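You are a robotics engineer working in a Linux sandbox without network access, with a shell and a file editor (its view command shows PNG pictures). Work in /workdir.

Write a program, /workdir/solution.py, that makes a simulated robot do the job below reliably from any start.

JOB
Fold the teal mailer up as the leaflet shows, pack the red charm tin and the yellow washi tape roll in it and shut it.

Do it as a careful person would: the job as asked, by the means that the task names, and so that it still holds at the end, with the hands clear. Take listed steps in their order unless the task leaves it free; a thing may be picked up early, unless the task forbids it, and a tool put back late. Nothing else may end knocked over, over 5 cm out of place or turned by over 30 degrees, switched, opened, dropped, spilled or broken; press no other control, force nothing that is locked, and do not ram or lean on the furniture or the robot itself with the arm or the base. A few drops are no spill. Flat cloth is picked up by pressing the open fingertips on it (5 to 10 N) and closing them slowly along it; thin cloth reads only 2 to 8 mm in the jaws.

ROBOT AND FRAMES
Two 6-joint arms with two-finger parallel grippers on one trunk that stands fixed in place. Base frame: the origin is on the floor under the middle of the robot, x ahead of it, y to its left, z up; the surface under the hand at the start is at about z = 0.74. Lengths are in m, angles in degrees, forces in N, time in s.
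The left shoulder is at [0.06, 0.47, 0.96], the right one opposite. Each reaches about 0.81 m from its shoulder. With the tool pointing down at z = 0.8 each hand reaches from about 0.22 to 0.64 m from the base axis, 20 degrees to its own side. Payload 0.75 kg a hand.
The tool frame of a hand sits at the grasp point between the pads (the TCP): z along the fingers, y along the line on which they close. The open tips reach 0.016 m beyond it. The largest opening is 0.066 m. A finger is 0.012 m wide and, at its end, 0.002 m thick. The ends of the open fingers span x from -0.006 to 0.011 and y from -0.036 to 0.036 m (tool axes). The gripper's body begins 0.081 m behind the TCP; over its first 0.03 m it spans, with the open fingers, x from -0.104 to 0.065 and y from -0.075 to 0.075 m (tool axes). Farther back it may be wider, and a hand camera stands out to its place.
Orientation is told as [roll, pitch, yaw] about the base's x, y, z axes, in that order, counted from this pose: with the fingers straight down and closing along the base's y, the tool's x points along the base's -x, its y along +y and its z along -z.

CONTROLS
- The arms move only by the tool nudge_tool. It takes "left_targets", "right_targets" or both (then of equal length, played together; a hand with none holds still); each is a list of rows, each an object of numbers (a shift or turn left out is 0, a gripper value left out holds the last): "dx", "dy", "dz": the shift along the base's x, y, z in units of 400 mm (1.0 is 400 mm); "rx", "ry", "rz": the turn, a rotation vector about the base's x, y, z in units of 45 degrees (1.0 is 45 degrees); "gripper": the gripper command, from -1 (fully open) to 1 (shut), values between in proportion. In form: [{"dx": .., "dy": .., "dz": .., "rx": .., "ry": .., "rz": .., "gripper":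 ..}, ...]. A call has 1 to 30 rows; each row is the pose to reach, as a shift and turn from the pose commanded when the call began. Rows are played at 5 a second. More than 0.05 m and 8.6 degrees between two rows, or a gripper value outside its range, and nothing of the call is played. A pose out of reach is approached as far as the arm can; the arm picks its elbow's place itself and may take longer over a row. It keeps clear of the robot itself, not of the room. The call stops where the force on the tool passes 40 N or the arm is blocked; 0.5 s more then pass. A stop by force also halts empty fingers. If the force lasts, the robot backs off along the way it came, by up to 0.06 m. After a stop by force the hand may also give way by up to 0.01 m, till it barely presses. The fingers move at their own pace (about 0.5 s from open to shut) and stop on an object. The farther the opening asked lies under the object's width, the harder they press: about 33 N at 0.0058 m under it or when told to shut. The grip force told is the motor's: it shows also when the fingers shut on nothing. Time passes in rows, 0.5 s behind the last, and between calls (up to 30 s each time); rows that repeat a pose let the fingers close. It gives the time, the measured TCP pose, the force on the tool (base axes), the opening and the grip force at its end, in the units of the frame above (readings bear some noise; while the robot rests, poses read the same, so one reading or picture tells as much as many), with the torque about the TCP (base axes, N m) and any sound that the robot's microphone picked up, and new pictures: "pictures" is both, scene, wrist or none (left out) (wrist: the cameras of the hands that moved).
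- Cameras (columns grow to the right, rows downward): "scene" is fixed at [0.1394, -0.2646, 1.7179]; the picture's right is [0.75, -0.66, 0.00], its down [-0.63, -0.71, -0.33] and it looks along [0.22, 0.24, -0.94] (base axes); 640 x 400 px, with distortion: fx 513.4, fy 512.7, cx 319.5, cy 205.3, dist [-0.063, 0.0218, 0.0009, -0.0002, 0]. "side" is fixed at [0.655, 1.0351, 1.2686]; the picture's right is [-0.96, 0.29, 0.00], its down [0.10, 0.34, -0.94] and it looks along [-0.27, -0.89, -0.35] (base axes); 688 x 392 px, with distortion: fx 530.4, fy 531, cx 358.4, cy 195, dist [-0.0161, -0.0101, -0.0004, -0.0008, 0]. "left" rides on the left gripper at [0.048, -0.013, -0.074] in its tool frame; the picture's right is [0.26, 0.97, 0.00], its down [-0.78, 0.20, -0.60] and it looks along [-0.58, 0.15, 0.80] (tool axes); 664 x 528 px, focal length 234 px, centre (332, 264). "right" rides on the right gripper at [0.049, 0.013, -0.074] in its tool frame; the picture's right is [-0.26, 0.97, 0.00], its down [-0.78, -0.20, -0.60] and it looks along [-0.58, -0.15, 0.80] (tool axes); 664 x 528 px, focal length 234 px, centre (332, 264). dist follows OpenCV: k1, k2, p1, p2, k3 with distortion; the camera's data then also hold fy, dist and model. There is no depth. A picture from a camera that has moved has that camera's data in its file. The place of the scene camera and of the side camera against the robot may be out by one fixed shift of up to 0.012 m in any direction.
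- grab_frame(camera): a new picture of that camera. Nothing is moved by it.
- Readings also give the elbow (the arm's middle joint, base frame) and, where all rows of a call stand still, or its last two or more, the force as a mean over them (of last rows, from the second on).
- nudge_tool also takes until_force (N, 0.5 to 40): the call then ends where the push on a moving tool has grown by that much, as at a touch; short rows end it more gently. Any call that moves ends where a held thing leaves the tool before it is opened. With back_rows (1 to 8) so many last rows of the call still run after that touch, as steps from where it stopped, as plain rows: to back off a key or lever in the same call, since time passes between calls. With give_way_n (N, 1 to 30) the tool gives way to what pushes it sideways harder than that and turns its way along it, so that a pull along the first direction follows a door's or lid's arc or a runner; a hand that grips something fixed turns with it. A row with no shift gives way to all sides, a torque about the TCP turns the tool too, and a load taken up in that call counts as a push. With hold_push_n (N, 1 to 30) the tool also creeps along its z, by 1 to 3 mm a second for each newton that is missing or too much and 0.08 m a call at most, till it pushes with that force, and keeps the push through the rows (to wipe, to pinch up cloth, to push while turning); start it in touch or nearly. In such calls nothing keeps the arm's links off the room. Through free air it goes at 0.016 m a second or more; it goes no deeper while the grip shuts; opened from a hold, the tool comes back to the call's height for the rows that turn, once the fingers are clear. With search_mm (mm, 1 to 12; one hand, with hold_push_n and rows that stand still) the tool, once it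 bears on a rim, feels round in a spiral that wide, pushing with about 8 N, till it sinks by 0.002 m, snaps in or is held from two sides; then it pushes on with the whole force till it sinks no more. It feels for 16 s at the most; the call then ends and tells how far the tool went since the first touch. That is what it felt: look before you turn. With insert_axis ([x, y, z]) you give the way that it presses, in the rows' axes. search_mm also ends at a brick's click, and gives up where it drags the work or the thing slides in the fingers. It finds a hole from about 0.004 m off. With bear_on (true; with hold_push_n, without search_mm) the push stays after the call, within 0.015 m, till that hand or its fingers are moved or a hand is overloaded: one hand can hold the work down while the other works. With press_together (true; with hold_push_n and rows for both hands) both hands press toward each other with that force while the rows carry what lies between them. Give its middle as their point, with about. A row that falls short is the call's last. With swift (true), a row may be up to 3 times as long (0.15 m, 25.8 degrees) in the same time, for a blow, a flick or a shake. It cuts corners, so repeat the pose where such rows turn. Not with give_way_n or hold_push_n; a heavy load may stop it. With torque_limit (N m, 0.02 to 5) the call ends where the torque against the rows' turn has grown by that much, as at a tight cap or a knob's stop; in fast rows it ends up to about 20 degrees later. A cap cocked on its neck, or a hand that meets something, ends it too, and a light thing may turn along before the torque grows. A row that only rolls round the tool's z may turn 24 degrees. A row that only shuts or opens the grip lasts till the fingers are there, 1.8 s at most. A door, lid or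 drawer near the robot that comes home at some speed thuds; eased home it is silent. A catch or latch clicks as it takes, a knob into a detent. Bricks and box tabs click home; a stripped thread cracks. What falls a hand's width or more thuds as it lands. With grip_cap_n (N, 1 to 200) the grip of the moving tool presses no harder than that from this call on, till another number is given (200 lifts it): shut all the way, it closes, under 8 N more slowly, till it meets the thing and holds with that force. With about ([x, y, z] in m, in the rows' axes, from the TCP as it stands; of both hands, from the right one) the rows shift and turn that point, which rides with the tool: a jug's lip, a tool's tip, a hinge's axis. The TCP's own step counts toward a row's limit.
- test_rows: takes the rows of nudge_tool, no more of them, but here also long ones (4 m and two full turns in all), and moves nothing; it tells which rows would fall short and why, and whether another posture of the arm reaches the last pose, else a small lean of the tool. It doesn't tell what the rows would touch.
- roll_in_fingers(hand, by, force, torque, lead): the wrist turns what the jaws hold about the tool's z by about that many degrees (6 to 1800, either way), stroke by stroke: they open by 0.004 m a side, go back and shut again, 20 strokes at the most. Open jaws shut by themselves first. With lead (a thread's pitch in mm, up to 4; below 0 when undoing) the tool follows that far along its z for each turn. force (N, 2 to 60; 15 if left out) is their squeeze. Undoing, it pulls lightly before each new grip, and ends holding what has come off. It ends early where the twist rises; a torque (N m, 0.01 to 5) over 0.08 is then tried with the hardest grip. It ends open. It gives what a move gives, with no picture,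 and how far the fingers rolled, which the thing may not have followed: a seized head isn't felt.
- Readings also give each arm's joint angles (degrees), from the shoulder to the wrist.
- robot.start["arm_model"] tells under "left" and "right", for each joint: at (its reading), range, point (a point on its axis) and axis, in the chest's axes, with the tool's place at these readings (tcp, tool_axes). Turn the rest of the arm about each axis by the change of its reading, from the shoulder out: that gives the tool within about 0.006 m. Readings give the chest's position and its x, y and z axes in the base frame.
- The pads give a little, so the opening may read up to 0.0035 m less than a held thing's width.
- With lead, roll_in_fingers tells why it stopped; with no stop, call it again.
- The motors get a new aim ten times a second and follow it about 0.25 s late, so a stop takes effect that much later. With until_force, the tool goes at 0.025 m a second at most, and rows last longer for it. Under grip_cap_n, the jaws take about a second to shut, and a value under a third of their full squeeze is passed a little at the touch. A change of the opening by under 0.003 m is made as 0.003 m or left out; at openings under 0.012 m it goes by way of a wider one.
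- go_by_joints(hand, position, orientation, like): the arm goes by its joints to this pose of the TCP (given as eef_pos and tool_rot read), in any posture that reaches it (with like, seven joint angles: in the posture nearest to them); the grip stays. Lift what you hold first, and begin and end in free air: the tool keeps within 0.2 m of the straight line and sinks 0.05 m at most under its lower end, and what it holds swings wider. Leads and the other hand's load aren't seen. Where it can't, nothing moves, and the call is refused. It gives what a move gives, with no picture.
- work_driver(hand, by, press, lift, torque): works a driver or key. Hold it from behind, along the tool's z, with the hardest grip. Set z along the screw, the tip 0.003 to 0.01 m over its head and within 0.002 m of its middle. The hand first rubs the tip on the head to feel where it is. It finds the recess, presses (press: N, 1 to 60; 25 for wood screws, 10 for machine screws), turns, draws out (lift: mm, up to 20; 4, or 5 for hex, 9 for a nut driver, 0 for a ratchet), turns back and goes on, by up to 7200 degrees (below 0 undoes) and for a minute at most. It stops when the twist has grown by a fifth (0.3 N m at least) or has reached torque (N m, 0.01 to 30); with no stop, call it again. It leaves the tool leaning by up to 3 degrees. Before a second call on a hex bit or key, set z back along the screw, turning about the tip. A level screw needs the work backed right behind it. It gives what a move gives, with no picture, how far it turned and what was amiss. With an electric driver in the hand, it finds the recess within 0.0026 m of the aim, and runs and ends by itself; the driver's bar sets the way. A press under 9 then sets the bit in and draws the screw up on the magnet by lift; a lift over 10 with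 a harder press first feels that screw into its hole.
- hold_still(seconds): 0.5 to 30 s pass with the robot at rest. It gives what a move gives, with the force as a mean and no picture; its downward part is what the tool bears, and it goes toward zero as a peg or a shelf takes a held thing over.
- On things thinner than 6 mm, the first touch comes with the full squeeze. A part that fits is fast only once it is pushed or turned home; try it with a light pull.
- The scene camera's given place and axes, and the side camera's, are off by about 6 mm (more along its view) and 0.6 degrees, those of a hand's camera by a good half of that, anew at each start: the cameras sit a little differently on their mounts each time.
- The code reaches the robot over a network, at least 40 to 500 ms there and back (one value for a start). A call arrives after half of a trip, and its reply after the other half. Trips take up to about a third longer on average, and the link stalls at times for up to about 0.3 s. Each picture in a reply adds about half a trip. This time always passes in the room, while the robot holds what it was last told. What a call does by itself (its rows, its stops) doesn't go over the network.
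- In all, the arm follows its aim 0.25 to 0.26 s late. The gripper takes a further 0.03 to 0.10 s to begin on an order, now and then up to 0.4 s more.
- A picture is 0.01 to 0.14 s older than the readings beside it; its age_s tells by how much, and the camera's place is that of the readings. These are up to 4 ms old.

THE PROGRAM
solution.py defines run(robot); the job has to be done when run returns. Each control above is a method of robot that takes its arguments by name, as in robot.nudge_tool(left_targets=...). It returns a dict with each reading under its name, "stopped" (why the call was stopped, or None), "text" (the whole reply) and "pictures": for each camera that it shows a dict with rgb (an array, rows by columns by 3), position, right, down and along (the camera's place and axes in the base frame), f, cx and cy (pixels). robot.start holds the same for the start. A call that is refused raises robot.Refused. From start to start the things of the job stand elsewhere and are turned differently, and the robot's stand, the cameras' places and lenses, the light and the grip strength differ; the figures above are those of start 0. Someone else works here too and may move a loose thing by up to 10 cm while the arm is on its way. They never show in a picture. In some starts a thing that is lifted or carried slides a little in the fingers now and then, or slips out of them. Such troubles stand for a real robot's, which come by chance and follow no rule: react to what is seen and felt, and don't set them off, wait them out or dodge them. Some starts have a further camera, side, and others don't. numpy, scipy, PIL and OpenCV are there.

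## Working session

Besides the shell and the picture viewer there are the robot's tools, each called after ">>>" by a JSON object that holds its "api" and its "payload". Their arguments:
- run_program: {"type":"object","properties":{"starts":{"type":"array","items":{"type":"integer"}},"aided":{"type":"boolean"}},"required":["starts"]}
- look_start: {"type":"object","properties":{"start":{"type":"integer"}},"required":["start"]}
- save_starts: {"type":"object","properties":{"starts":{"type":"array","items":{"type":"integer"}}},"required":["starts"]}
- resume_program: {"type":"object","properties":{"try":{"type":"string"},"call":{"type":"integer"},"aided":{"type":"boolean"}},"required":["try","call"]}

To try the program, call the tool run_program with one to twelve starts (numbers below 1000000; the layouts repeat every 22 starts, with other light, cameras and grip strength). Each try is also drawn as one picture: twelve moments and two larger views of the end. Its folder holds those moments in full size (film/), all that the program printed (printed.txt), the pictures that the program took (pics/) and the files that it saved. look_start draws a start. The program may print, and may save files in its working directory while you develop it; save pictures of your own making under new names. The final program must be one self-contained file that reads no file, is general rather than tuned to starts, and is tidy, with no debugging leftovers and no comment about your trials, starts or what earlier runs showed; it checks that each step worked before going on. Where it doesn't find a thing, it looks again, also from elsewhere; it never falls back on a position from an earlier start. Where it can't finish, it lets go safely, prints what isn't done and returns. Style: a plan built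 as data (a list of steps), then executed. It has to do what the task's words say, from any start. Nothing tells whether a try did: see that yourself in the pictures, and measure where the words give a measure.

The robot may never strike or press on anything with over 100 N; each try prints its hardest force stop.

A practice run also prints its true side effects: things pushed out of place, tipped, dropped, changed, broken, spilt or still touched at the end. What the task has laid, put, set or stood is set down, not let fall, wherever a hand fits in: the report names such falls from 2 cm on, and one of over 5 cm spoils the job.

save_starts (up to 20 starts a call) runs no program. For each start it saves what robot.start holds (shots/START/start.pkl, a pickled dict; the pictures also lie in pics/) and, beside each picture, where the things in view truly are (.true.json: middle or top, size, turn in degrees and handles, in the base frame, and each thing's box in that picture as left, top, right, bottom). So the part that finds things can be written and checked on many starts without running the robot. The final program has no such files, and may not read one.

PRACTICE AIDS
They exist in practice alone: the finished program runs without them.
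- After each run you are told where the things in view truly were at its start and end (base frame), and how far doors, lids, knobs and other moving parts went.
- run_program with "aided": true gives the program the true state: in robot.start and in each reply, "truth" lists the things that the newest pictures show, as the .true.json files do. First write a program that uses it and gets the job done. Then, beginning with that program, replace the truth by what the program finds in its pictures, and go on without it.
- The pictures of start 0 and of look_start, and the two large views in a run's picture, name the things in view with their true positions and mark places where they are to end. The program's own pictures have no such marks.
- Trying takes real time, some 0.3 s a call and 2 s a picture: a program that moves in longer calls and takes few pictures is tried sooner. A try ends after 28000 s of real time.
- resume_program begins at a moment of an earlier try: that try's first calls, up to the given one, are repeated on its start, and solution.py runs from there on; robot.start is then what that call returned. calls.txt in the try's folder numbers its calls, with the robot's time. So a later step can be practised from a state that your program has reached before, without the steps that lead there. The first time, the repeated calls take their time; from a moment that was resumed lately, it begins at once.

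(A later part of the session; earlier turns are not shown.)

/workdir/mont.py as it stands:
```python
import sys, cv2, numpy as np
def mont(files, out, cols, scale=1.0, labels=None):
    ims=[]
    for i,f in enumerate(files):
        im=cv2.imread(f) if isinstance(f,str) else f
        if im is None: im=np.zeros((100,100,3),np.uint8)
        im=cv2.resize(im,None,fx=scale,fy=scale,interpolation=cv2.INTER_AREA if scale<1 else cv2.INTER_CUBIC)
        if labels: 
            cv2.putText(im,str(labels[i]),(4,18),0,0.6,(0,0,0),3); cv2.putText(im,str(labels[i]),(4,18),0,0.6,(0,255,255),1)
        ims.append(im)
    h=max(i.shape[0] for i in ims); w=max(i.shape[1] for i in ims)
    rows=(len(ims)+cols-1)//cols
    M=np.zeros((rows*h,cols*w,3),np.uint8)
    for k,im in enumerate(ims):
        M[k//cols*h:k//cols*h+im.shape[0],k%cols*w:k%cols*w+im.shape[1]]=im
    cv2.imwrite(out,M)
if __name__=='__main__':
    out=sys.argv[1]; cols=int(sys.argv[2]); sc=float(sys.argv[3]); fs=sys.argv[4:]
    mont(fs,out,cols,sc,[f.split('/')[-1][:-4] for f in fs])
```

```bash
cd /workdir && cat src/3_motion.py src/5_plan.py dev.py dv.py build.py
```

```text
# ---------------------------------------------------------------- moving the hands

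@dataclass
class Way:
    """A waypoint in the mailer's frame, written for the left hand and mirrored for the right.

    It leads the point between the fingertips, or the point `finger` mm from there along the jaws.
    `gap` is the opening; `force` and `moment` are what the hand is meant to exert there.
    """
    at: np.ndarray
    axes: np.ndarray
    gap: float = None
    finger: float = 0
    force: np.ndarray = (0, 0, 0)
    moment: np.ndarray = (0, 0, 0)

    def moved(self, shift=0, **changes):
        return replace(self, at=np.add(self.at, shift), **changes)

    def backed(self, distance, **changes):
        return self.moved(-distance * self.axes[:, 2], **changes)


Target = namedtuple("Target", "p R load gap")


class Hand:
    """One arm. Its commands make up for sag, joint friction, the expected load and the reading errors."""

    def __init__(self, rig, side):
        self.rig, self.side, self.mirror = rig, side, np.diag([1.0, SIGN[side], 1.0])
        self.rise, self.bearing = 0, 0
        self.take_stock()

    @property
    def other(self):
        return self.rig.hands["right" if self.side == "left" else "left"]

    @property
    def joints(self):
        return joints_read(self.rig.reply, self.side)

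    @property
    def errors(self):
        return self.rig.world.joint_errors(self.side)

    @property
    def width(self):
        return self.rig.reply[f"{self.side}_width"] * 1000

    def take_stock(self):
        self.aim, self.drift, self.load = self.joints, np.zeros(6), np.r_[np.zeros(6), FINGERTIP]
        self.command = forward(self.side, self.aim - slack(self.side, self.aim)[0])

    def frame(self):
        origin, R = self.rig.world.frame()
        return origin + Z * self.rise, R @ self.mirror

    def local(self, p, R, finger=0):
        """A pose of the tool in the base frame as a waypoint."""
        (origin, A), R = self.frame(), R @ self.mirror
        return Way(A.T @ (p + R @ (FINGERTIP + finger * Y) - origin), A.T @ R, finger=finger)

    def fixed(self, at, axes, **settings):
        """The waypoint for a fingertip's place on the table, given in the base's (mirrored) axes."""
        R = self.mirror @ axes @ self.mirror
        return self.local(self.mirror @ at + Z * TABLE - R @ FINGERTIP, R).moved(**settings)

    def now(self, finger=0):
        return self.local(*forward(self.side, self.joints + self.errors), finger)

    def aimed(self, finger=0):
        return self.local(*forward(self.side, self.aim + self.errors), finger)

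    def lag(self):
        return self.now().at - self.aimed().at

    def target(self, way):
        origin, A = self.frame()
        R, lever = A @ way.axes @ self.mirror, self.mirror @ (FINGERTIP + way.finger * Y)
        load = np.r_[A @ way.force, SIGN[self.side] * A @ way.moment, lever]
        return Target(origin + A @ way.at - R @ lever, R, load, way.gap)

    def staying(self):
        return Target(*forward(self.side, self.aim + self.errors), self.load, None)

    def rows(self, targets):
        (p_start, R_start), rows = self.command, []
        for p, R, load, gap in targets:
            q = inverse(self.side, p, R, self.aim + self.errors) - self.errors
            bend, (sag, band) = bending(self.side, q, load), slack(self.side, q)
            stride = q - self.aim + 0.2 * (bend - bending(self.side, self.aim, self.load))
            self.aim, self.load, self.drift = q, load, np.clip(self.drift + stride / 0.12, -1, 1)
            self.command = forward(self.side, q - sag + band * self.drift + bend)
            values = np.r_[(self.command[0] - p_start) / 400, turn_between(R_start, self.command[1]) / 45]
            rows.append(dict(zip(("dx", "dy", "dz", "rx", "ry", "rz"), values.tolist())))
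            if gap is not None:
                rows[-1]["gripper"] = float(1 - 2 * np.clip(gap / WIDE, 0, 1))
        return rows

    def swing(self, q):
        sag, band = slack(self.side, q)
        drift = np.clip((q - self.joints) / 0.5, -1, 1)
        p, R = forward(self.side, q - sag + band * drift)
        orientation = Rotation.from_matrix(R @ DOWN).as_euler("xyz", degrees=True)
        self.rig.call("go_by_joints", hand=self.side, position=(p / 1000).tolist(), orientation=orientation.tolist(),
                      like=np.insert(q, 2, 0).tolist())
        self.aim, self.drift, self.load, self.command = q, drift, np.r_[np.zeros(6), FINGERTIP], (p, R)
        if np.abs(self.joints - q).max() > 4:
            self.take_stock()
            raise Failed(f"the {self.side} arm did not take up its posture")

    def jump(self, way, flipped=False):
        """Goes through free air by the joints. The wrist is flipped high up and off to the side."""
        self.rise = 0
        p, R = self.target(way)[:2]
        q = postures(self.side, p, R)[flipped] - self.errors
        if q[4] * self.aim[4] < 0:
            high = postures(self.side, self.mirror @ vec(320, 380, 925), DOWN)[0]
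            for wrist in (self.aim, q):
                self.swing(np.r_[high[:3], wrist[3], np.clip(wrist[4], -25, 25), wrist[5]])
        if np.abs(q - self.aim).max() > 0.5:
            self.swing(q)

    def go(self, *ways, **pace):
        self.rig.move({self: ways}, **pace)

    def shift(self, *shifts, **pace):
        self.go(*(self.aimed().moved(shift) for shift in shifts), **pace)

    def grip(self, *gaps):
        self.go(*(self.aimed().moved(gap=gap) for gap in gaps), rest=2)

    def hold(self, way, force=11):
        """Presses on the mailer and, from then on, leans against what the other hand exerts."""
        self.rig.touch({self: way})
        self.bearing = force

    def bracing(self, against, share):
        return self.staying()._replace(load=np.r_[-share * against.load[:2], -self.bearing, 0, 0, 0, FINGERTIP])

    def release(self):
        self.bearing, way = 0, self.aimed()
        self.go(way.moved(force=-3 * Z), way.moved(12 * Z), step=8, rest=0)


class Rig:
    """The robot together with what it knows."""

    def __init__(self, robot):
        self.robot, self.reply, self.world = robot, robot.start, World()
        self.hands = {side: Hand(self, side) for side in SIGN}
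        self.heard, self.views = "", []

    def call(self, control, **arguments):
        reply = getattr(self.robot, control)(**arguments)
        self.reply = {**self.reply, "stopped": None, **reply}
        self.heard += " ".join(re.findall(r"heard.*", reply["text"]))
        return self.reply

    def wait(self, seconds):
        self.call("hold_still", seconds=seconds)

    def move(self, routes, step=25, turn=6, rest=1, share=0.8):
        """Leads hands through their waypoints, at most `step` mm and `turn` degrees to a row."""
        targets = {hand: [hand.target(way) for way in ways] for hand, ways in routes.items()}
        first = next(iter(routes))
        if first.other.bearing and first.other not in routes:
            targets[first.other] = [first.other.bracing(target, share) for target in targets[first]]
        paths, starts = {hand: [] for hand in targets}, [hand.staying() for hand in targets]
        for ends in zip(*targets.values()):
            count = int(np.ceil(max(max(np.linalg.norm(b.p - a.p) / step, np.linalg.norm(turn_between(a.R, b.R)) / turn,
                                        np.linalg.norm((b.load - a.load)[:3] * [1, 1, 0.5]) / 3, 0.5) for a, b in zip(starts, ends))))
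            for path, a, b in zip(paths.values(), starts, ends):
                lever, swing = b.load[6:], turn_between(a.R, b.R)
                for t in np.arange(1, count + 1) / count:
                    R, point = rot(swing, t) @ a.R, (1 - t) * (a.p + a.R @ lever) + t * (b.p + b.R @ lever)
                    path.append(Target(point - R @ lever, R, np.r_[((1 - t) * a.load + t * b.load)[:6], lever], b.gap))
            starts = ends
        self.play({hand: path + path[-1:] * rest for hand, path in paths.items()})

    def play(self, paths):
        while any(paths.values()):
            reply, played = self.call("nudge_tool", **{f"{hand.side}_targets": hand.rows(path[:30]) for hand, path in paths.items()}), 30
            trouble = re.search(r".*out of reach.*", reply["text"])
            if reply["stopped"] or trouble:
                for hand in self.hands.values():
                    hand.take_stock()
                let_go = re.search(r"row (\d+).*left the tool", reply["stopped"] or "")
                if not let_go:
                    raise Failed(reply["stopped"] or trouble[0])
                played = max(int(let_go[1]) - 1, 1)
            paths = {hand: path[played:] for hand, path in paths.items()}

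    def touch(self, ways):
        """Sets fingertips down on their waypoints and learns at what height they bear."""
        self.move({hand: [way.moved(10 * Z)] for hand, way in ways.items()}, step=15, rest=0)
        self.move({hand: [way.moved(-Z, force=-5 * Z)] for hand, way in ways.items()}, step=4)
        for hand, way in ways.items():
            miss = hand.now(way.finger).at - way.at
            if np.abs(miss).max() > 12:
                raise Failed(f"the {hand.side} hand did not come down where it should")
            p, R = hand.target(way.moved(miss))[:2]
            hand.aim, hand.rise = inverse(hand.side, p, R, hand.aim) - hand.errors, hand.rise + miss[2]

    def shoot(self, *cameras):
        self.views = [View(name, self.call("grab_frame", camera=name)) for name in cameras]
        for view in self.views:
            self.world.mask_robot(view)
        return self.views

    def look(self, *cameras, creases=(), slip=4):
        """Brings the mailer's place and creases up to date; `creases` are those that were worked on."""
        self.world.loosen(slip, slip / 2.5)
        self.world.doubt = {name: np.clip(2 * doubt, 10 if name in creases else 1.5, 12) for name, doubt in self.world.doubt.items()}
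        self.world = self.world.revised(self.shoot(*cameras), creases)


# ---------------------------------------------------------------- the plan

FLAT_STATION, WALL_STATION, BOX_STATION = vec(297, 5, 0), vec(412, 0, 0), vec(355, 0, 0)
TRIES = 4


@dataclass
class Step:
    """`act` is tried until `done` holds, with the mailer at `station`; `folds` are the crease angles it should leave."""
    name: str
    act: Callable
    done: Callable
    station: np.ndarray = None
    folds: dict = field(default_factory=dict)


def by(side, action):
    return lambda rig: action(rig.hands[side])


def at_least(angle, *creases):
    return lambda rig: all(rig.world.angles[name] >= angle for name in creases)


def blank_found(rig):
    return bool(rig.views) and rig.world.agreement(rig.views) > 0.55


PLAN = [
    Step("find the mailer", find_blank, blank_found),
    Step("calibrate the hands", calibrate, lambda rig: blank_found(rig) and rig.world.calibrated),
    *(Step(f"move the {thing.name} out of the way", partial(clear_away, thing), partial(is_clear, thing)) for thing in (TIN, TAPE)),
    Step("tip the back wall up", by("right", tip_back_wall), at_least(30, "back"), FLAT_STATION, {"back": 44, "right back ear": 15}),
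    Step("raise the back wall", by("right", raise_back_wall), at_least(78, "back"), None, {"back": 84, "right back ear": 5}),
    Step("raise the front wall", by("right", raise_front_wall), at_least(78, "front"), WALL_STATION,
         {"front": 85, "left front ear": -10, "right front ear": -10}),
    *(Step(f"fold the {side} ears in", by(side, fold_ears), at_least(EAR_FOLDED, f"{side} front ear", f"{side} back ear"), WALL_STATION,
           {f"{side} front ear": 84, f"{side} back ear": 84, "front": 80, "back": 80}) for side in ("right", "left")),
    Step("straighten the walls", by("left", straighten_walls), at_least(WALL_UPRIGHT, "front", "back"), WALL_STATION, {"front": 87, "back": 86}),
    *(Step(f"roll the {side} side wall in", by(side, fold_side), lambda rig, side=side: rolled(rig.world, side), WALL_STATION,
           {f"{side} outer": 90, f"{side} top": 90, f"{side} inner": 90, f"{side} front ear": 90, f"{side} back ear": 90}) for side in SIGN),
    *(Step(f"pack the {thing.name}", partial(pack, thing), partial(is_packed, thing), BOX_STATION) for thing in (TIN, TAPE)),
    Step("crease the tuck flap", by("left", crease_tuck), at_least(45, "tuck"), BOX_STATION, {"tuck": 60}),
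    *(Step(f"fold the {side} wing in", by(side, fold_wing), at_least(80, f"{side} wing"), BOX_STATION, {f"{side} wing": 87}) for side in SIGN),
    Step("shut the lid", by("right", shut_lid), lambda rig: lid_angle(rig.world) > 84, BOX_STATION, {"lid": 90, "tuck": 90}),
]


def carry_out(rig, step):
    for attempt in range(TRIES + 1):
        try:
            if step.done(rig):
                return True
            if attempt == TRIES:
                break
            if step.station is not None:
                bring(rig, step.station)
            step.act(rig)
            rig.world.expect(step.folds)
        except (Failed, rig.robot.Refused) as trouble:
            print(f"{step.name}: {trouble}")
            withdraw(rig)
        with suppress(Failed, rig.robot.Refused):
            survey(rig, list(step.folds))
    return False


def run(robot):
    rig = Rig(robot)
    for number, step in enumerate(PLAN):
        if not carry_out(rig, step):
            withdraw(rig)
            print("Not done:", "; ".join(step.name for step in PLAN[number:]))
            return
    print("The mailer is folded, packed and shut.")
# ---- development hooks
import os, pickle, inspect, time, glob
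np.set_printoptions(precision=0, suppress=True, linewidth=250)
SH = {'front': 'F', 'back': 'B', 'lid': 'Lid', 'tuck': 'T'}
for _s in SIGN:
    _c = _s[0].upper()
    SH.update({f'{_s} front ear': f'e{_c}F', f'{_s} back ear': f'e{_c}B', f'{_s} outer': f'o{_c}', f'{_s} top': f't{_c}', f'{_s} inner': f'i{_c}', f'{_s} wing': f'w{_c}'})
LONG = {n: 'teal mailer ' + {'front': 'front wall', 'back': 'back wall', 'tuck': 'tuck flap'}.get(n, n.replace('outer', 'outer wall').replace('inner', 'inner wall').replace('top', 'wall top').replace('wing', 'lid wing')) for n in SH}
class D: n = 0; truth = {}; shown = {}; looks = []; step = 0; guard = False; stop = 99; fresh = set()
def log(*a):
    with open('log.txt', 'a') as f: f.write(' '.join(map(str, a)) + '\n')
def I(v): return ','.join(f'{x:.0f}' for x in np.round(v) + 0)
def true_place():
    m = D.truth.get('teal mailer')
    return None if m is None else np.r_[np.array(m['centre'][:2]) * 1000, (m['yaw'] + 180) % 180 - 90]
def true_angles(fresh=False): return {n: D.truth[LONG[n]]['now'] for n in SH if LONG[n] in (D.fresh if fresh else D.truth)}
def caller():
    skip = {'caller', 'dev_call', 'play', 'move', 'go', 'swing', 'shift', '<lambda>', '<genexpr>', '<listcomp>', 'wait'}
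    out = []; f = inspect.currentframe()
    while f and len(out) < 2:
        if f.f_code.co_name not in skip: out.append(f.f_code.co_name)
        f = f.f_back
    return '/'.join(out[::-1])
_call = Rig.call
def dev_call(self, control, **kw):
    D.n += 1
    try: r = _call(self, control, **kw)
    except Exception as e:
        log(D.n, 'REFUSED', control, caller(), str(e)[:300]); raise
    D.fresh = {t['name'] for t in r.get('truth') or []}; D.truth.update({t['name']: t for t in r.get('truth') or []})
    if control != 'grab_frame':
        ch = {n: a for n, a in true_angles().items() if abs(a - D.shown.get(n, 0)) > 1.5}; D.shown.update(ch)
        hs = [h for h in self.hands.values() if h.side + '_targets' in kw]
        t = ' '.join(f"{h.side[0]}:e({I(h.lag())}) w{h.width:.0f} {np.linalg.norm(r[h.side + '_wrist_force']):.0f}N" for h in hs) or kw.get('hand', '')
        tp = true_place(); m = D.truth.get('teal mailer', {})
        log(D.n, f"{r['clock']:.0f}s", caller(), t, '|', '' if tp is None else I(tp - self.world.place), f"tilt{m['tilt']}" if m.get('tilt') else '', '|', ' '.join(f'{SH[n]}={a:.0f}' for n, a in ch.items()),
            *[l[:200] for l in r['text'].split('\n') if 'heard' in l or 'reach' in l], 'STOP ' + r['stopped'][:100] if r['stopped'] else '')
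    return r
Rig.call = dev_call
_shoot = Rig.shoot
def dev_shoot(self, *cams):
    n = D.n; V = _shoot(self, *cams)
    D.last = [dict(name=v.name, n=n + 1 + i, lens={k: x for k, x in v.lens.items() if k != 'rgb'}, read={k: x for k, x in self.reply.items() if k[:5] in ('left_', 'right')}) for i, v in enumerate(V)]
    return V
Rig.shoot = dev_shoot
_look = Rig.look
def dev_look(self, *cams, creases=(), slip=4):
    before = deepcopy(self.world.__dict__); t = time.process_time(); _look(self, *cams, creases=creases, slip=slip); w = self.world
    D.looks.append(dict(before=before, views=D.last, creases=list(creases), slip=slip, truth=deepcopy(D.truth), step=D.step, after=deepcopy(w.__dict__))); pickle.dump(D.looks, open('looks.pkl', 'wb'))
    tp, ta = true_place(), true_angles(True)
    bad = {n: a for n, a in ta.items() if abs(a - w.angles[n]) > 3}
    log(D.n, 'LOOK', ''.join(c[0] for c in cams), I(w.place), 'err', '' if tp is None else np.round(w.place - tp, 1).tolist(), 'ag', [round(float(w.agreement([v])), 2) for v in self.views], f'{time.process_time() - t:.1f}s',
        ' '.join(f'{SH[n]}={w.angles[n]:.0f}' + (f'({ta[n]:.0f})' if n in ta else '') for n in SH if n in creases or n in bad))
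    if D.guard:
        for n, a in bad.items():
            if abs(a - w.angles[n]) > 6 and 'top' not in n and 'inner' not in n: w.expect({n: a}, 3); log('   GUARD', n)
Rig.look = dev_look
_spot = World.spot
def dev_spot(self, view, thing):
    s = _spot(self, view, thing); t = D.truth.get(thing.name)
    if s.likeness > 0.4: log(D.n, 'SPOT', thing.name[:3], view.name, f'{s.likeness:.2f}', I(s.place), '' if t is None else 'err ' + I(np.array(s.place) - np.array(t['centre'][:2]) * 1000))
    return s
World.spot = dev_spot
def save(rig, tag):
    st = dict(world=rig.world.__dict__, hands={s: {k: v for k, v in h.__dict__.items() if k != 'rig'} for s, h in rig.hands.items()}, n=D.n, step=D.step, truth=D.truth, reply={k: v for k, v in rig.reply.items() if k != 'pictures'})
    pickle.dump(st, open(f'state{D.n}.pkl', 'wb')); log(f'=== {D.n} {tag}')
_survey = survey
def survey(rig, creases=()):
    _survey(rig, creases); save(rig, 'surveyed')
_print = print
def print(*a): _print(*a); log('PRINT', *a)
def load(robot):
    rig = Rig(robot); D.truth = {t['name']: t for t in robot.start.get('truth') or []}
    if robot.start['clock'] > 0:
        start = os.getcwd().split('_start')[-1]
        f = [l for l in open('/workdir/resume.txt').read().split() if f'_start{start}/' in l][-1]
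        st = pickle.load(open('/workdir/runs/' + f, 'rb')); rig.world.__dict__.update(st['world']); D.n, D.step = st['n'], st['step']; D.truth = {**st['truth'], **D.truth}; rig.reply = {**st['reply'], **rig.reply}
        for s, h in st['hands'].items(): rig.hands[s].__dict__.update(h)
        rig.shoot('scene', *SIGN)
    return rig
def run(robot):
    rig = load(robot); first = D.step
    for D.step, step in list(enumerate(PLAN))[first:D.stop]:
        log(f'##### {D.step} {step.name}')
        if not carry_out(rig, step):
            withdraw(rig); print('Not done:', step.name); return
    print('finished')
exec(open('/workdir/src/1_model.py').read()+open('/workdir/src/2_sight.py').read())
import pickle,time,copy,glob,json
from mont import mont
np.set_printoptions(precision=1,suppress=True,linewidth=200)
def draw(w,v,scale=1):
    im=v.lens['rgb'][:,:,::-1].copy(); m=v.free<0.5; im[m]=im[m]*0.7+np.array([40,0,40]); cam=w.camera_at_mailer(v)
    k,P,px,n,faint=v.outline(cam,fold(w.angles)); win=np.clip(1.5*v.lens['f']/np.linalg.norm(P-cam[0],axis=1),1.2,10); off,s=v.edges(px,n,faint,win)
    if v.name=='scene':
        c=v.project(vec(20,0,30),cam).astype(int); x0,y0=np.clip(c-[166,132],0,[im.shape[1]-332,im.shape[0]-264]); im=cv2.resize(im[y0:y0+264,x0:x0+332],None,fx=2,fy=2,interpolation=cv2.INTER_CUBIC); px=(px-[x0,y0])*2+0.5
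    for p,ok in zip(px,(np.abs(off)<=win)&(s>0.25)): cv2.circle(im,tuple(int(x) for x in np.round(p)),1,(0,255,255) if ok else (0,0,255),-1)
    return im
def looks(run): return pickle.load(open(f'/workdir/runs/{run}/looks.pkl','rb'))
def world_of(d): w=World(); w.__dict__.update(copy.deepcopy(d)); return w
def views_of(run,L,w):
    V=[]
    for v in L['views']:
        f=sorted(glob.glob(f"/workdir/runs/{run}/pics/*_{v['name']}.png"),key=lambda f:abs(int(f.split('/')[-1].split('_')[0])-v['n']))[0]
        V.append(View(v['name'],{**v['read'],'pictures':{v['name']:{**v['lens'],'rgb':cv2.imread(f)[:,:,::-1]}}})); w.mask_robot(V[-1])
    return V
def true_place(L): m=L['truth']['teal mailer']; return np.r_[np.array(m['centre'][:2])*1000,(m['yaw']+180)%180-90]
import sys,glob
s=''.join(open(f).read() for f in sorted(glob.glob('/workdir/src/[1-5]_*.py')))
for extra in sys.argv[1:]: s+='\n\n'+open('/workdir/'+extra).read()
open('/workdir/solution.py','w').write(s); compile(s,'solution.py','exec'); print(len(s.split('\n')),'lines')
```

```bash
cd /workdir && cat src/4_steps.py
```

```text
# ---------------------------------------------------------------- looking about

def upright_pinch(tilt=0):
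    """Axes for jaws that close across a side wall, leaning away from the lid."""
    return rot(-Y, np.interp(tilt, [0, 10, 20, 30, 45], [22, 21, 16, 10, 0])) @ tool(90, tilt, np.interp(tilt, [8, 20, 35, 45], [0, 22, 22, 0]))


OVER_BOX = tool(180, 12, 180)


def stand_off(hand):
    hand.jump(hand.fixed(vec(np.clip(hand.rig.world.place[0] - 20, 300, 400), 215, 125), tool(90, 25, -90)))
    if hand.width < WIDE - 5:
        hand.grip(WIDE)


def survey(rig, creases=()):
    for hand in rig.hands.values():
        stand_off(hand)
    rig.look("scene", *SIGN, creases=creases)


def find_blank(rig):
    for hand in rig.hands.values():
        hand.jump(hand.fixed(vec(320, 290, 200), tool(90, 15, -90)))
    rig.world = World()
    views = rig.shoot("scene", *SIGN)
    rig.world.search(views[0], np.arange(-180, 180, 8))
    rig.world = rig.world.fitted(views[:1]).revised(views)


def calibrate(rig):
    """Views the flat blank from the postures that the hands will work in."""
    for hand in rig.hands.values():
        for at, axes in (((330, 170, 70), tool(90, 42)), ((330, 100, 70), upright_pinch()), ((370, 120, 110), OVER_BOX),
                         ((350, 80, 170), tool(90, 18, -90))):
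            hand.jump(hand.fixed(vec(*at), axes))
            rig.look(hand.side, slip=0)
        stand_off(hand)


def withdraw(rig):
    """Lets go and backs both hands out along their fingers."""
    for hand in sorted(rig.hands.values(), key=lambda hand: hand.bearing):
        hand.bearing = 0
        hand.take_stock()
        way = hand.now()
        if way.at[1] < 200 or way.at[2] < 100:
            clear = way.backed(70)
            aside = clear.moved(np.maximum(vec(-np.inf, 210, 120) - clear.at, 0))
            for ways in ([way.moved(gap=min(hand.width + 12, WIDE))] * 2 + [clear], [aside]):
                with suppress(Failed, rig.robot.Refused):
                    hand.go(*ways, step=15)


# ---------------------------------------------------------------- bringing the mailer within reach

def rolled(world, side):
    angles = world.angles
    return angles[f"{side} outer"] > 80 and angles[f"{side} top"] + angles[f"{side} inner"] > 165


def drag(rig, station):
    """Slides the open mailer with a fingertip of each hand."""
    world, press = rig.world, 8
    turn, shift = wrap(station[2] - world.place[2]), vec(*(station - world.place)[:2], 0)
    spots = [(-30, 170), (0, 170), (35, 170)]
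    if abs(world.angles["back"]) < 8:
        spots += [(0, 120), (35, 120), (85, 115), (180, 108)]

    def along(hand, way, t):
        A = rot(Z, SIGN[hand.side] * turn * t)
        return way.moved(A @ way.at - way.at + hand.frame()[1].T @ shift * t, axes=A @ way.axes)

    def room(hand, way):
        ends = np.array([hand.target(along(hand, way, t)).p for t in (0, 1)])
        reach = np.linalg.norm((ends - shoulder(hand.side))[:, :2], axis=1)
        return min(*(ends[:, 0] - 260), *(570 - reach), *(reach - 280))

    def pulling(hand, way, t):
        heading = along(hand, way, t + 0.01).at - along(hand, way, t).at
        return along(hand, way, t).moved(force=press * (0.3 * heading / np.linalg.norm(heading) - Z))

    ways = {}
    for side, hand in rig.hands.items():
        axes = rot(Z, -SIGN[side] * np.clip(world.place[2] + turn / 2, -10, 10)) @ tool(90, 5)
        ways[hand] = max((Way(vec(u, v, CARD), axes, 0) for u, v in spots), key=partial(room, hand))
        hand.jump(ways[hand].moved(80 * Z))
    rig.touch(ways)
    shares = np.linspace(0, 1, int(max(np.linalg.norm(shift) / 20, abs(turn) / 8)) + 2)
    rig.move({hand: [hand.aimed().moved(force=-press * Z)] + [pulling(hand, hand.aimed(), t) for t in shares] for hand in ways}, step=12, rest=2)
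    rig.move({hand: [hand.now().moved(force=-2 * Z), hand.now().moved(60 * Z)] for hand in ways}, rest=0)
    world.suppose(station)


def carry(hand, station):
    """Slides the box by a finished side wall."""
    way = Way(vec(-14, 85, 38), upright_pinch(), 34)
    hand.jump(way.moved((-20, 0, 62)))
    hand.go(way.moved((-13, 0, 42)), way, step=12)
    hand.grip(0)
    hand.rig.world.suppose(station)
    hand.go(way.moved(gap=0), step=12, turn=3)
    hand.grip(30)
    hand.shift((-15, 0, 55), (-30, 90, 75), rest=0)


def bring(rig, station):
    for _ in range(4):
        if (np.abs(rig.world.place - station) < (14, 20, 7)).all():
            return
        finished = [hand for hand in rig.hands.values() if rolled(rig.world, hand.side)]
        if finished:
            carry(max(finished, key=lambda hand: SIGN[hand.side] * -rig.world.place[1]), station)
        else:
            drag(rig, station)
        survey(rig)
    raise Failed("the mailer would not slide to where the hands reach it")


# ---------------------------------------------------------------- front and back wall

BACK_HINGE, FRONT_HINGE = vec(56.5, 0, 1.5), vec(-56.5, 0, 1.5)


def spoke(out, angle):
    return out * cos(angle) + Z * sin(angle)


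def hold_down(hand, at=(-8, 14), axes=leaning(100, 24, 180)):
    way = Way(vec(*at, CARD), axes, 0)
    hand.jump(way.moved((-15, 170 - at[1], 100)))
    hand.go(way.moved((-15, 25, 85)), way.moved(30 * Z), rest=0)
    hand.hold(way)


def leave(hand):
    hand.release()
    hand.shift((-10, 5, 35), (-25, 20, 70), (-30, 200 - hand.aimed().at[1], 85), rest=0)


def prise(hand, creases, hinge, out, radius, axes, push, lift, goals=(12, 24, 36), fade=0.0, enough=7):
    """Lifts a flat flap by friction: one fingertip pushes on its cut edge and rides up in an arc."""
    rig, finger = hand.rig, WIDE / 2 * np.sign(axes[:, 1] @ out)
    beside = Way(vec(*hinge, 0) + (radius + 9) * out, axes, WIDE, finger)
    hand.jump(beside.moved(45 * Z))
    for _ in range(4):
        rig.look(hand.side, creases=creases)
        if sum(rig.world.angles[name] for name in creases) > enough:
            return
        hand.go(beside.moved(25 * Z), rest=0)
        rig.touch({hand: beside})
        hand.go(beside.moved(-9 * out, force=-push * out - 4 * Z), step=4, rest=2, share=1.12)
        centre, angle = (hand.now(finger).at - radius * out) * [1, 1, 0], 0
        for goal in goals:
            force = min(goal / 18, 1) * lift * spoke(out, goal + 90) - push * (1 - fade * goal) * spoke(out, (angle + goal) / 2)
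            hand.go(replace(beside, at=centre + radius * spoke(out, goal), force=force), step=4)
            arm = hand.now(finger).at - centre
            angle = np.degrees(np.arctan2(arm[2], arm @ out))
        hand.go(replace(beside, at=centre + radius * spoke(out, angle) + 10 * out), beside.moved(8 * out + (goals[-1] + 8) * Z), step=10)
        rig.world.expect({creases[0]: 0.5 * goals[-1]})
    raise Failed(f"the {creases[0]} would not come off the table")


def tip_back_wall(hand):
    """Gets a finger under the back ear and raises the back wall far enough for the ear to be gripped."""
    def under(angle, v=68, **settings):
        turned = min(angle, 90)
        return Way(BACK_HINGE + 42 * spoke(X, angle - 4) + v * Y, tool(90, 48 + turned / 15, -turned), WIDE, WIDE / 2, **settings)

    def flat(*at, **settings):
        return replace(under(0), at=vec(*at), **settings)

    hold_down(hand.other, (-25, 20), leaning(98, 15, -163))
    prise(hand, [f"{hand.side} back ear"], (80, 85), Y, 52, tool(90, 12), 6, 1.7)
    hand.jump(flat(88, 165, 25))
    hand.rig.touch({hand: flat(88, 150, 0)})
    hand.go(flat(88, 150, 5), flat(90, 130, 4), flat(96, 100, 3.5, force=-Y), flat(98, 70, 5, force=Z - 4 * Y), step=8)
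    hand.go(*(under(angle, force=spoke(X, angle + 90) * min(1 + angle / 25, 4)) for angle in range(20, 101, 20)), step=8, turn=5)
    hand.rig.wait(2)
    hand.go(under(72), under(46, 72), under(46, 160).moved(30 * Z), under(46, 200).moved(60 * Z), step=14, rest=0)
    leave(hand.other)


def raise_back_wall(hand):
    """Grips the back ear, carries the mailer forward by it and folds the wall far over, so that it stays up."""
    def pinch(wall, ear, gap=0, strain=0):
        A = rot(-Y, wall) @ rot(X, ear)
        moment = strain * min(0.1 + (wall - 60) * 0.0025, 0.35)
        axes = A @ rot(Z, 43) @ [[0, 0, -1], [1, 0, 0], [0, -1, 0]]
        return Way(BACK_HINGE + 85 * Y + A @ [28, 31, 0], axes, gap, force=-Z * moment / 0.113, moment=-Y * moment)

    world = hand.rig.world
    way = pinch(world.angles["back"] + 4, world.angles[f"{hand.side} back ear"] - 3, 36)
    hand.jump(way.backed(70), flipped=True)
    hand.go(way.backed(50), way, step=12)
    hand.grip(0)
    hand.go(pinch(70, 10, strain=1), pinch(72, 10).moved(2 * Z), step=12, turn=5, rest=0)
    world.suppose(WALL_STATION)
    hand.go(pinch(72, 10).moved(2 * Z), pinch(75, 8, strain=1), step=12, turn=5)
    hand.go(*(pinch(*angles, strain=1) for angles in ((95, 0), (120, -10), (135, -18), (151, -25))), turn=5)
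    hand.rig.wait(10)
    hand.go(pinch(135, -18), pinch(115, -5), pinch(92, 8))
    hand.grip(30)
    hand.go(pinch(92, 8, 30).backed(70), rest=0)


def raise_front_wall(hand):
    def behind(radius, angle, rise=0, push=(0, 0, 0)):
        axes = rot(-X, 15) @ tool(180, 22, -90)
        return Way(FRONT_HINGE + radius * spoke(-X, angle) + vec(0, -20, rise), axes, WIDE, -WIDE / 2, push)

    hold_down(hand.other, (5, 68), leaning(86, 38, 22))
    prise(hand, ["front"], (-56.5, -42), -X, 58.5, rot(-X, 18) @ tool(180, 12, -90), 8, 3.5)
    hand.go(behind(70, 0, 20), behind(68, 0, 4), behind(53, 0, 4, 2 * X), behind(42, 25, 0, 3.6 * X), step=6)
    hand.go(*(behind(42, angle - 3, 0, spoke(-X, angle + 90) * (1.8 + angle / 36)) for angle in (50, 75, 100, 125, 155)), step=8)
    hand.rig.wait(10)
    hand.go(behind(42, 125), behind(42, 100), behind(42, 75), behind(42, 75, 60), step=10, rest=0)
    hand.shift((20, 200, 20), rest=0)
    leave(hand.other)


# ---------------------------------------------------------------- ears and side walls

EAR_FOLDED, WALL_UPRIGHT = 76, 83


def fold_ear(hand, wall):
    """Sweeps an ear far inwards with the shut fingers, low down by its root."""
    def against(lean, ear, height=None, push=0):
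        u, t = (1 if wall == "back" else -1), np.clip(ear / 140, 0, 1)
        height = height or np.interp(ear, [0, 85, 136], [18 + 4 * u, 17 + u, 12])
        at = BACK_HINGE + 85 * Y + rot(-Y, lean) @ [height, 40 * cos(ear), 40 * sin(ear)]
        axes = leaning(102 + 14 * t, np.interp(ear, [0, 85, 136], [52, 44, 47]), 3 * t) if u > 0 else leaning(96 - 8 * t, 41, 32 * t)
        return Way(at * [u, 1, 1], axes, 0, force=push * vec(-u * cos(ear), -sin(ear), -0.7 * (ear > 90)))

    lean, start = hand.rig.world.angles[wall], hand.rig.world.angles[f"{hand.side} {wall} ear"] - 35
    way = against(lean, min(start, 30))
    hand.jump(way.moved((0, 45, 30)))
    hand.go(way.moved((0, 30, 10)), way, step=12, rest=0)
    hand.go(*(against(min(lean + ear / 10, 87), ear, push=0.5 + ear / 79) for ear in (0, 30, 60, 85, 110, 140) if ear > min(start, 30)), step=9)
    hand.rig.wait(4)
    hand.go(against(85, 100, 12), against(85, 60, 16), against(85, 60, 16).moved((0, 35, 30)), step=12, rest=0)


def fold_ears(hand):
    hold_down(hand.other)
    for wall in ("back", "front"):
        if hand.rig.world.angles[f"{hand.side} {wall} ear"] < EAR_FOLDED:
            fold_ear(hand, wall)
    hand.shift((0, 40, 50), rest=0)
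    leave(hand.other)


def straighten_walls(hand):
    """Nudges the walls upright again; the back one by way of the lid's wing."""
    hold_down(hand.other)
    if hand.rig.world.angles["front"] < WALL_UPRIGHT + 2:
        way = Way(vec(-100, 60, 42), tool(90, 15), 0)
        hand.jump(way.moved((0, 60, 58)))
        hand.go(way.moved(40 * Z), way, way.moved(15 * X), step=14, rest=0)
        hand.go(way.moved(35 * X, force=2.5 * X), step=6, rest=2)
        hand.go(way.moved((15, 5, 3)), way.moved((20, 110, 68)), step=20, rest=0)
    if hand.rig.world.angles["back"] < WALL_UPRIGHT + 2:
        way = Way(vec(112, 110, 120), tool(80, 35, 50), 0)
        hand.jump(way.moved((-7, 65, 5)))
        hand.go(way, way.moved(-72 * X, force=-X), step=12, rest=2)
        hand.go(way.moved(-37 * X), way.moved((-37, 80, 15)), step=20, rest=0)
    leave(hand.other)


def on_side(angle, radius, tilt, gap, finger, push=0, u=-15):
    """A fingertip at the side flap, which turns about the foot of the outer wall."""
    return Way(vec(u, 88.2, 1.5) + radius * spoke(Y, angle), tool(90, tilt), gap, finger * gap / 2, push * spoke(Y, angle + 90))


def raise_side(hand):
    """Lifts the side flap and folds it past upright, so that it rests high enough for a finger to get behind."""
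    hold_down(hand.other)
    prise(hand, [f"{hand.side} inner", f"{hand.side} top"], (-10, 150.5), Y, 61, tool(90, 12), 8, 2.5, (12, 24, 36, 50), 1 / 120, 15)
    hand.go(on_side(10, 140, 42, WIDE, 1), on_side(1.2, 136, 42, WIDE, 1), step=12, rest=0)
    arc = ((1.5, 115, 42, WIDE), (5, 98, 42, WIDE), (15, 86, 42, WIDE), (40, 82, 40, 60), (70, 80, 38, 50), (98, 80, 38, 40))
    hand.go(*(on_side(*point, 1, 1 + point[0] / 100) for point in arc), step=9)
    hand.rig.wait(2)
    hand.go(*(on_side(angle, radius, 42, 50, 1) for angle, radius in ((70, 85), (45, 95), (30, 140))), step=14, rest=0)


def roll_side(hand):
    """One finger rolls the inner wall over and down while the other backs the outer wall; a low pinch
    then brings the tabs to their slots."""
    def rolling(bend, along, tilt, u):
        at, axes = vec(u, 82, 60.6) + rot(X, bend) @ [0, 1.5, along], upright_pinch(tilt)
        gap = np.clip((89.7 - at[1]) / axes[1, 1], 0, WIDE)
        hand.go(Way(at, axes, gap, -gap / 2, -2.5 * sin(bend) * Z), step=5, turn=3)
        if np.abs(hand.lag()).max() > 18:
            raise Failed(f"the {hand.side} inner wall jammed")

    hand.go(on_side(36, 125, 50, WIDE, -1), on_side(42, 95, 50, WIDE, -1), step=14, rest=0)
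    hand.go(*(on_side(angle, 80, 50, WIDE, -1, 1 + angle / 100, u) for angle, u in ((55, -17), (80, -20), (105, -24))), step=8)
    for point in ((75, 36, 48, -22), (90, 38, 41, -20), (105, 42, 33, -17), (120, 46, 24, -13)):
        rolling(*point)
    leave(hand.other)
    for point in ((135, 49, 14, -12), (148, 51, 5, -11), (158, 52, 0, -10)):
        rolling(*point)
    for gap in (20, 13, 6):
        hand.go(Way(vec(-10, min(89.7 - gap / 2, 85), 11), upright_pinch(), gap), turn=2, rest=2)
    hand.grip(12, 18)
    hand.shift(65 * Z)


def seat_side(hand):
    """Presses on the inner edge of the wall's top, which drives the tabs home."""
    way = Way(vec(-25, 59, 55), upright_pinch(42), 0)
    hand.go(way.moved((0, 5, 35)), way.moved(8 * Z), rest=0)
    hand.go(way.moved(force=-12 * Z), step=4, rest=3)
    hand.go(way.moved(25 * Z), way.moved((0, 111, 55)), rest=0)


def fold_side(hand):
    side = hand.side
    raise_side(hand)
    roll_side(hand)
    hand.rig.world.expect({f"{side} outer": 90, f"{side} top": 85, f"{side} inner": 95})
    hand.rig.look(side, slip=8)
    seat_side(hand)


# ---------------------------------------------------------------- the tin and the tape roll

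Grip = namedtuple("Grip", "offset open width turns")
LIKE = 0.56
PLACES_IN_BOX = {TIN: vec(4, -22, CARD), TAPE: vec(4, 43, CARD)}
GRIPS = {TIN: Grip(0, WIDE, 48, (0, 180)), TAPE: Grip(20, 26, 9, (0, 45, -45, 90, -90))}


def find(rig, thing):
    """Looks for a thing in the last pictures, then from over one part of the table after another."""
    vantages = [(hand, at) for at in ((330, 300, 170), (380, 150, 240), (400, 400, 170), (300, 200, 200)) for hand in rig.hands.values()]
    views = rig.views
    for hand, at in vantages:
        seen = max(rig.world.spot(view, thing) for view in views)
        if seen.likeness > LIKE:
            return seen
        hand.jump(hand.fixed(vec(*at), tool(90, 5, -20)))
        views = rig.shoot("scene", hand.side)
        stand_off(hand)
    raise Failed(f"the {thing.name} is nowhere to be seen")


def grasp_at(hand, thing, seen):
    """Of the ways to take the thing, the one that leaves the wrist most room."""
    grip, (origin, A) = GRIPS[thing], hand.frame()
    middle = A.T @ (vec(*seen.place, TABLE + 5) - origin)
    yaw = SIGN[hand.side] * (seen.yaw - hand.rig.world.place[2]) * any(thing.half)
    ways = [Way(middle - rot(Z, yaw + turn) @ Y * grip.offset, rot(Z, yaw + turn) @ OVER_BOX, grip.open) for turn in grip.turns]
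    return min(ways, key=lambda way: np.abs(postures(hand.side, *hand.target(way)[:2])[0][[3, 5]]).max())


def check_held(hand, thing):
    if not -5 < hand.width - GRIPS[thing].width < 8:
        raise Failed(f"the {thing.name} is not in the fingers")


def take(rig, thing):
    """Hovers over the thing until it is seen to lie where expected, and grips it."""
    seen = find(rig, thing)
    for _ in range(5):
        hand = rig.hands["left" if seen.place[1] > 0 else "right"]
        hand.jump(grasp_at(hand, thing, seen).moved(60 * Z))
        earlier, seen = seen, rig.world.spot(rig.shoot(hand.side)[0], thing)
        if seen.likeness < LIKE:
            stand_off(hand)
            seen = find(rig, thing)
        elif np.linalg.norm(np.subtract(seen.place, earlier.place)) < 12:
            way = grasp_at(hand, thing, seen)
            hand.go(way.moved(30 * Z), way, step=10, turn=8, rest=2)
            hand.grip(0)
            check_held(hand, thing)
            return hand
    raise Failed(f"the {thing.name} does not stay where it is seen")


def set_down(hand, thing, way):
    check_held(hand, thing)
    hand.go(way.moved(10 * Z), way.moved(force=-2 * Z), step=10, rest=2)
    hand.grip(hand.width + 10)


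def is_clear(thing, rig):
    return abs(find(rig, thing).place[1]) > 315


def clear_away(thing, rig):
    """Moves a thing out of the hands' way, just above the table."""
    hand = take(rig, thing)
    start = hand.aimed()
    end = replace(start, at=hand.fixed(vec(370, 355 - GRIPS[thing].offset, 5), DOWN).at)
    hand.go(start.moved(10 * Z), end.moved(10 * Z), step=20, rest=0)
    set_down(hand, thing, end)
    hand.shift(60 * Z, rest=0)


def is_packed(thing, rig):
    origin, R = rig.world.frame()
    return (np.abs(R.T @ (vec(*find(rig, thing).place, TABLE) - origin))[:2] < (35, 60)).all()


def pack(thing, rig):
    hand = take(rig, thing)
    middle = hand.mirror @ PLACES_IN_BOX[thing]
    way = Way(middle + vec(0, -GRIPS[thing].offset, 5.5), OVER_BOX)
    start, beside = hand.aimed(), replace(way, at=vec(-8, 160, 15))
    hand.go(start.moved(10 * Z), beside, step=25, turn=7, rest=0)
    check_held(hand, thing)
    hand.go(beside.moved(62 * Z), way.moved((-8, 0, 69)), way.moved(15 * Z), step=25, rest=0)
    set_down(hand, thing, way)
    hand.go(way.moved((-5, 0, 30)), way.moved((-18, 0, 85)), way.moved((-30, 170, 95)), step=15, rest=0)


# ---------------------------------------------------------------- the lid

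LID_HINGE, LID_LENGTH = vec(56.5, 0, 60.5), 109.8


def lid_angle(world):
    """From upright, 0, to shut, 90."""
    return world.angles["back"] + world.angles["lid"] - 90


def on_lid(lid, along, off=1.5):
    return LID_HINGE + rot(-Y, lid) @ [off, 0, along]


def on_tuck(lid, tuck, along, off=1.5):
    return on_lid(lid, LID_LENGTH, 0) + rot(-Y, lid + tuck) @ [off, 0, along]


def crease_tuck(hand):
    """Pinches the tuck flap from the side and bends it, while the flat wings prop the lid on the walls."""
    def pinch(lid, tuck, gap=0, down=0):
        A = rot(-Y, lid + tuck)
        z, x = -A @ [0, cos(22), sin(22)], -A @ [0, sin(22), -cos(22)]
        return Way(on_tuck(lid, tuck, 27, 0) + 52 * Y, np.c_[x, np.cross(z, x), z], gap, force=-down * Z)

    world = hand.rig.world
    way = pinch(lid_angle(world), world.angles["tuck"], 40)
    hand.jump(way.backed(70))
    hand.go(way.backed(50), way, step=12)
    hand.grip(0)
    hand.go(*(pinch(lid, tuck, 0, down) for lid, tuck, down in ((7, 30, 1), (5, 60, 4), (0, 90, 7), (-4, 112, 8)) if tuck > world.angles["tuck"]), turn=5)
    hand.rig.wait(3)
    hand.go(pinch(0, 90, 0, 3), pinch(2, 66))
    hand.grip(30)
    hand.go(pinch(2, 66, 30).backed(60), pinch(2, 66, 30).moved((-30, 140, 20)), rest=0)


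def fold_wing(hand):
    """Sweeps a wing far inwards while the other hand holds the box down by way of the tin."""
    def against(wing, lid=0, out=30, push=0):
        t = np.clip(wing / 148, 0, 1)
        at = LID_HINGE + 2 * X + rot(-Y, lid - 2) @ (vec(0, 77, 27) + rot(Z, wing) @ [3.5, out, 0])
        return Way(at, leaning(54 + 62 * t, 64, 26 + 8 * t), 0, force=-push * vec(cos(wing), sin(wing), 0))

    holder = hand.other
    on_tin = Way(holder.mirror @ (PLACES_IN_BOX[TIN] + vec(-2, 5, TIN.height)), tool(168, 20, 172), 0)
    holder.jump(replace(on_tin, at=vec(-30, 170, 105)))
    holder.go(on_tin.moved((-32, 0, 79)), on_tin.moved((-8, 0, 40)), rest=0)
    holder.hold(on_tin, 13)
    start = min(hand.rig.world.angles[f"{hand.side} wing"] - 25, 40)
    way = against(start, out=32)
    hand.jump(way.moved((15, 70, 15)))
    hand.go(way.moved((10, 45, 8)), way, step=12, rest=0)
    arc = ((0, 0), (30, 4), (60, 4), (90, 0), (120, -4), (150, -8))
    hand.go(*(against(wing, lid, push=0.7 + wing / 43) for wing, lid in arc if wing > start), step=8)
    hand.rig.wait(5)
    hand.go(against(110, -3), against(80), against(55), against(55).moved((-5, 50, 15)), against(55).moved((-20, 90, 60)), step=12, rest=0)
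    leave(holder)


def astride(tilt):
    """Axes for jaws that straddle the crease between lid and tuck, leaning towards the robot by `tilt`."""
    return rot(-Y, tilt) @ tool(90, 22, -90)


def shut_lid(hand):
    """One fingertip on the tuck draws the lid down and curls the tuck into the box while the other hand
    holds the box by the lid's hinge; the second finger then presses the lid home."""
    def steering(lid, tuck, tilt, gap=62):
        at = on_tuck(lid, tuck, 28)
        levers = [np.cross(at - hinge, Y)[::2] for hinge in (on_tuck(lid, tuck, 0, 0), LID_HINGE)]
        forward, up = np.linalg.solve(levers, [2.5 * max(tuck - rest, 0), 3.8 * lid])
        return Way(at + 18 * Y, astride(tilt), gap, -gap / 2, (forward, 0, up))

    def pressing(lid, along, tilt, gap, down):
        return Way(on_lid(lid, along) + 18 * Y, astride(tilt), gap, gap / 2, -down * Z)

    rig, start, rest = hand.rig, lid_angle(hand.rig.world), hand.rig.world.angles["tuck"]
    way = steering(start, rest, -3).moved(force=0 * Z)
    hand.jump(way.moved((-30, 110, 50)))
    hand.go(way.moved((-10, 10, 35)), way.moved(8 * Z), step=15, rest=0)
    hand.go(*(steering(lid, tuck, tilt) for lid, tuck, tilt in ((10, rest + 6, -3), (25, rest + 12, -3), (40, 76, -4), (52, 78, -6)) if lid > start), step=8)
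    on_hinge = Way(on_lid(53, 11) + 25 * Y, leaning(72, 34), 0)
    hand.other.jump(on_hinge.moved((20, 150, 50)))
    hand.other.go(on_hinge.moved((10, 15, 25)), rest=0)
    hand.other.hold(on_hinge)
    hand.go(steering(53, 90, -3, 56), steering(53, 105, 2, 50), steering(53, 118, 8, 46), step=5, turn=4, share=0.5)
    miss = hand.lag() * [1, 0, 1]
    hand.go(*(steering(*point).moved(-miss) for point in ((53, 118, 8, 46), (62, 118, 12, 46), (70, 113, 14, 46))), step=5, turn=4, share=0.5)
    hand.go(pressing(72, 66, 8, 48, 3), pressing(76, 68, 0, 64, 4), step=6, turn=4, share=0)
    leave(hand.other)
    hand.go(pressing(84, 72, 0, WIDE, 5), pressing(91, 76, 0, WIDE, 9), step=6, turn=4)
    rig.wait(8)
    hand.shift(25 * Z, (0, 150, 100), rest=0)
```

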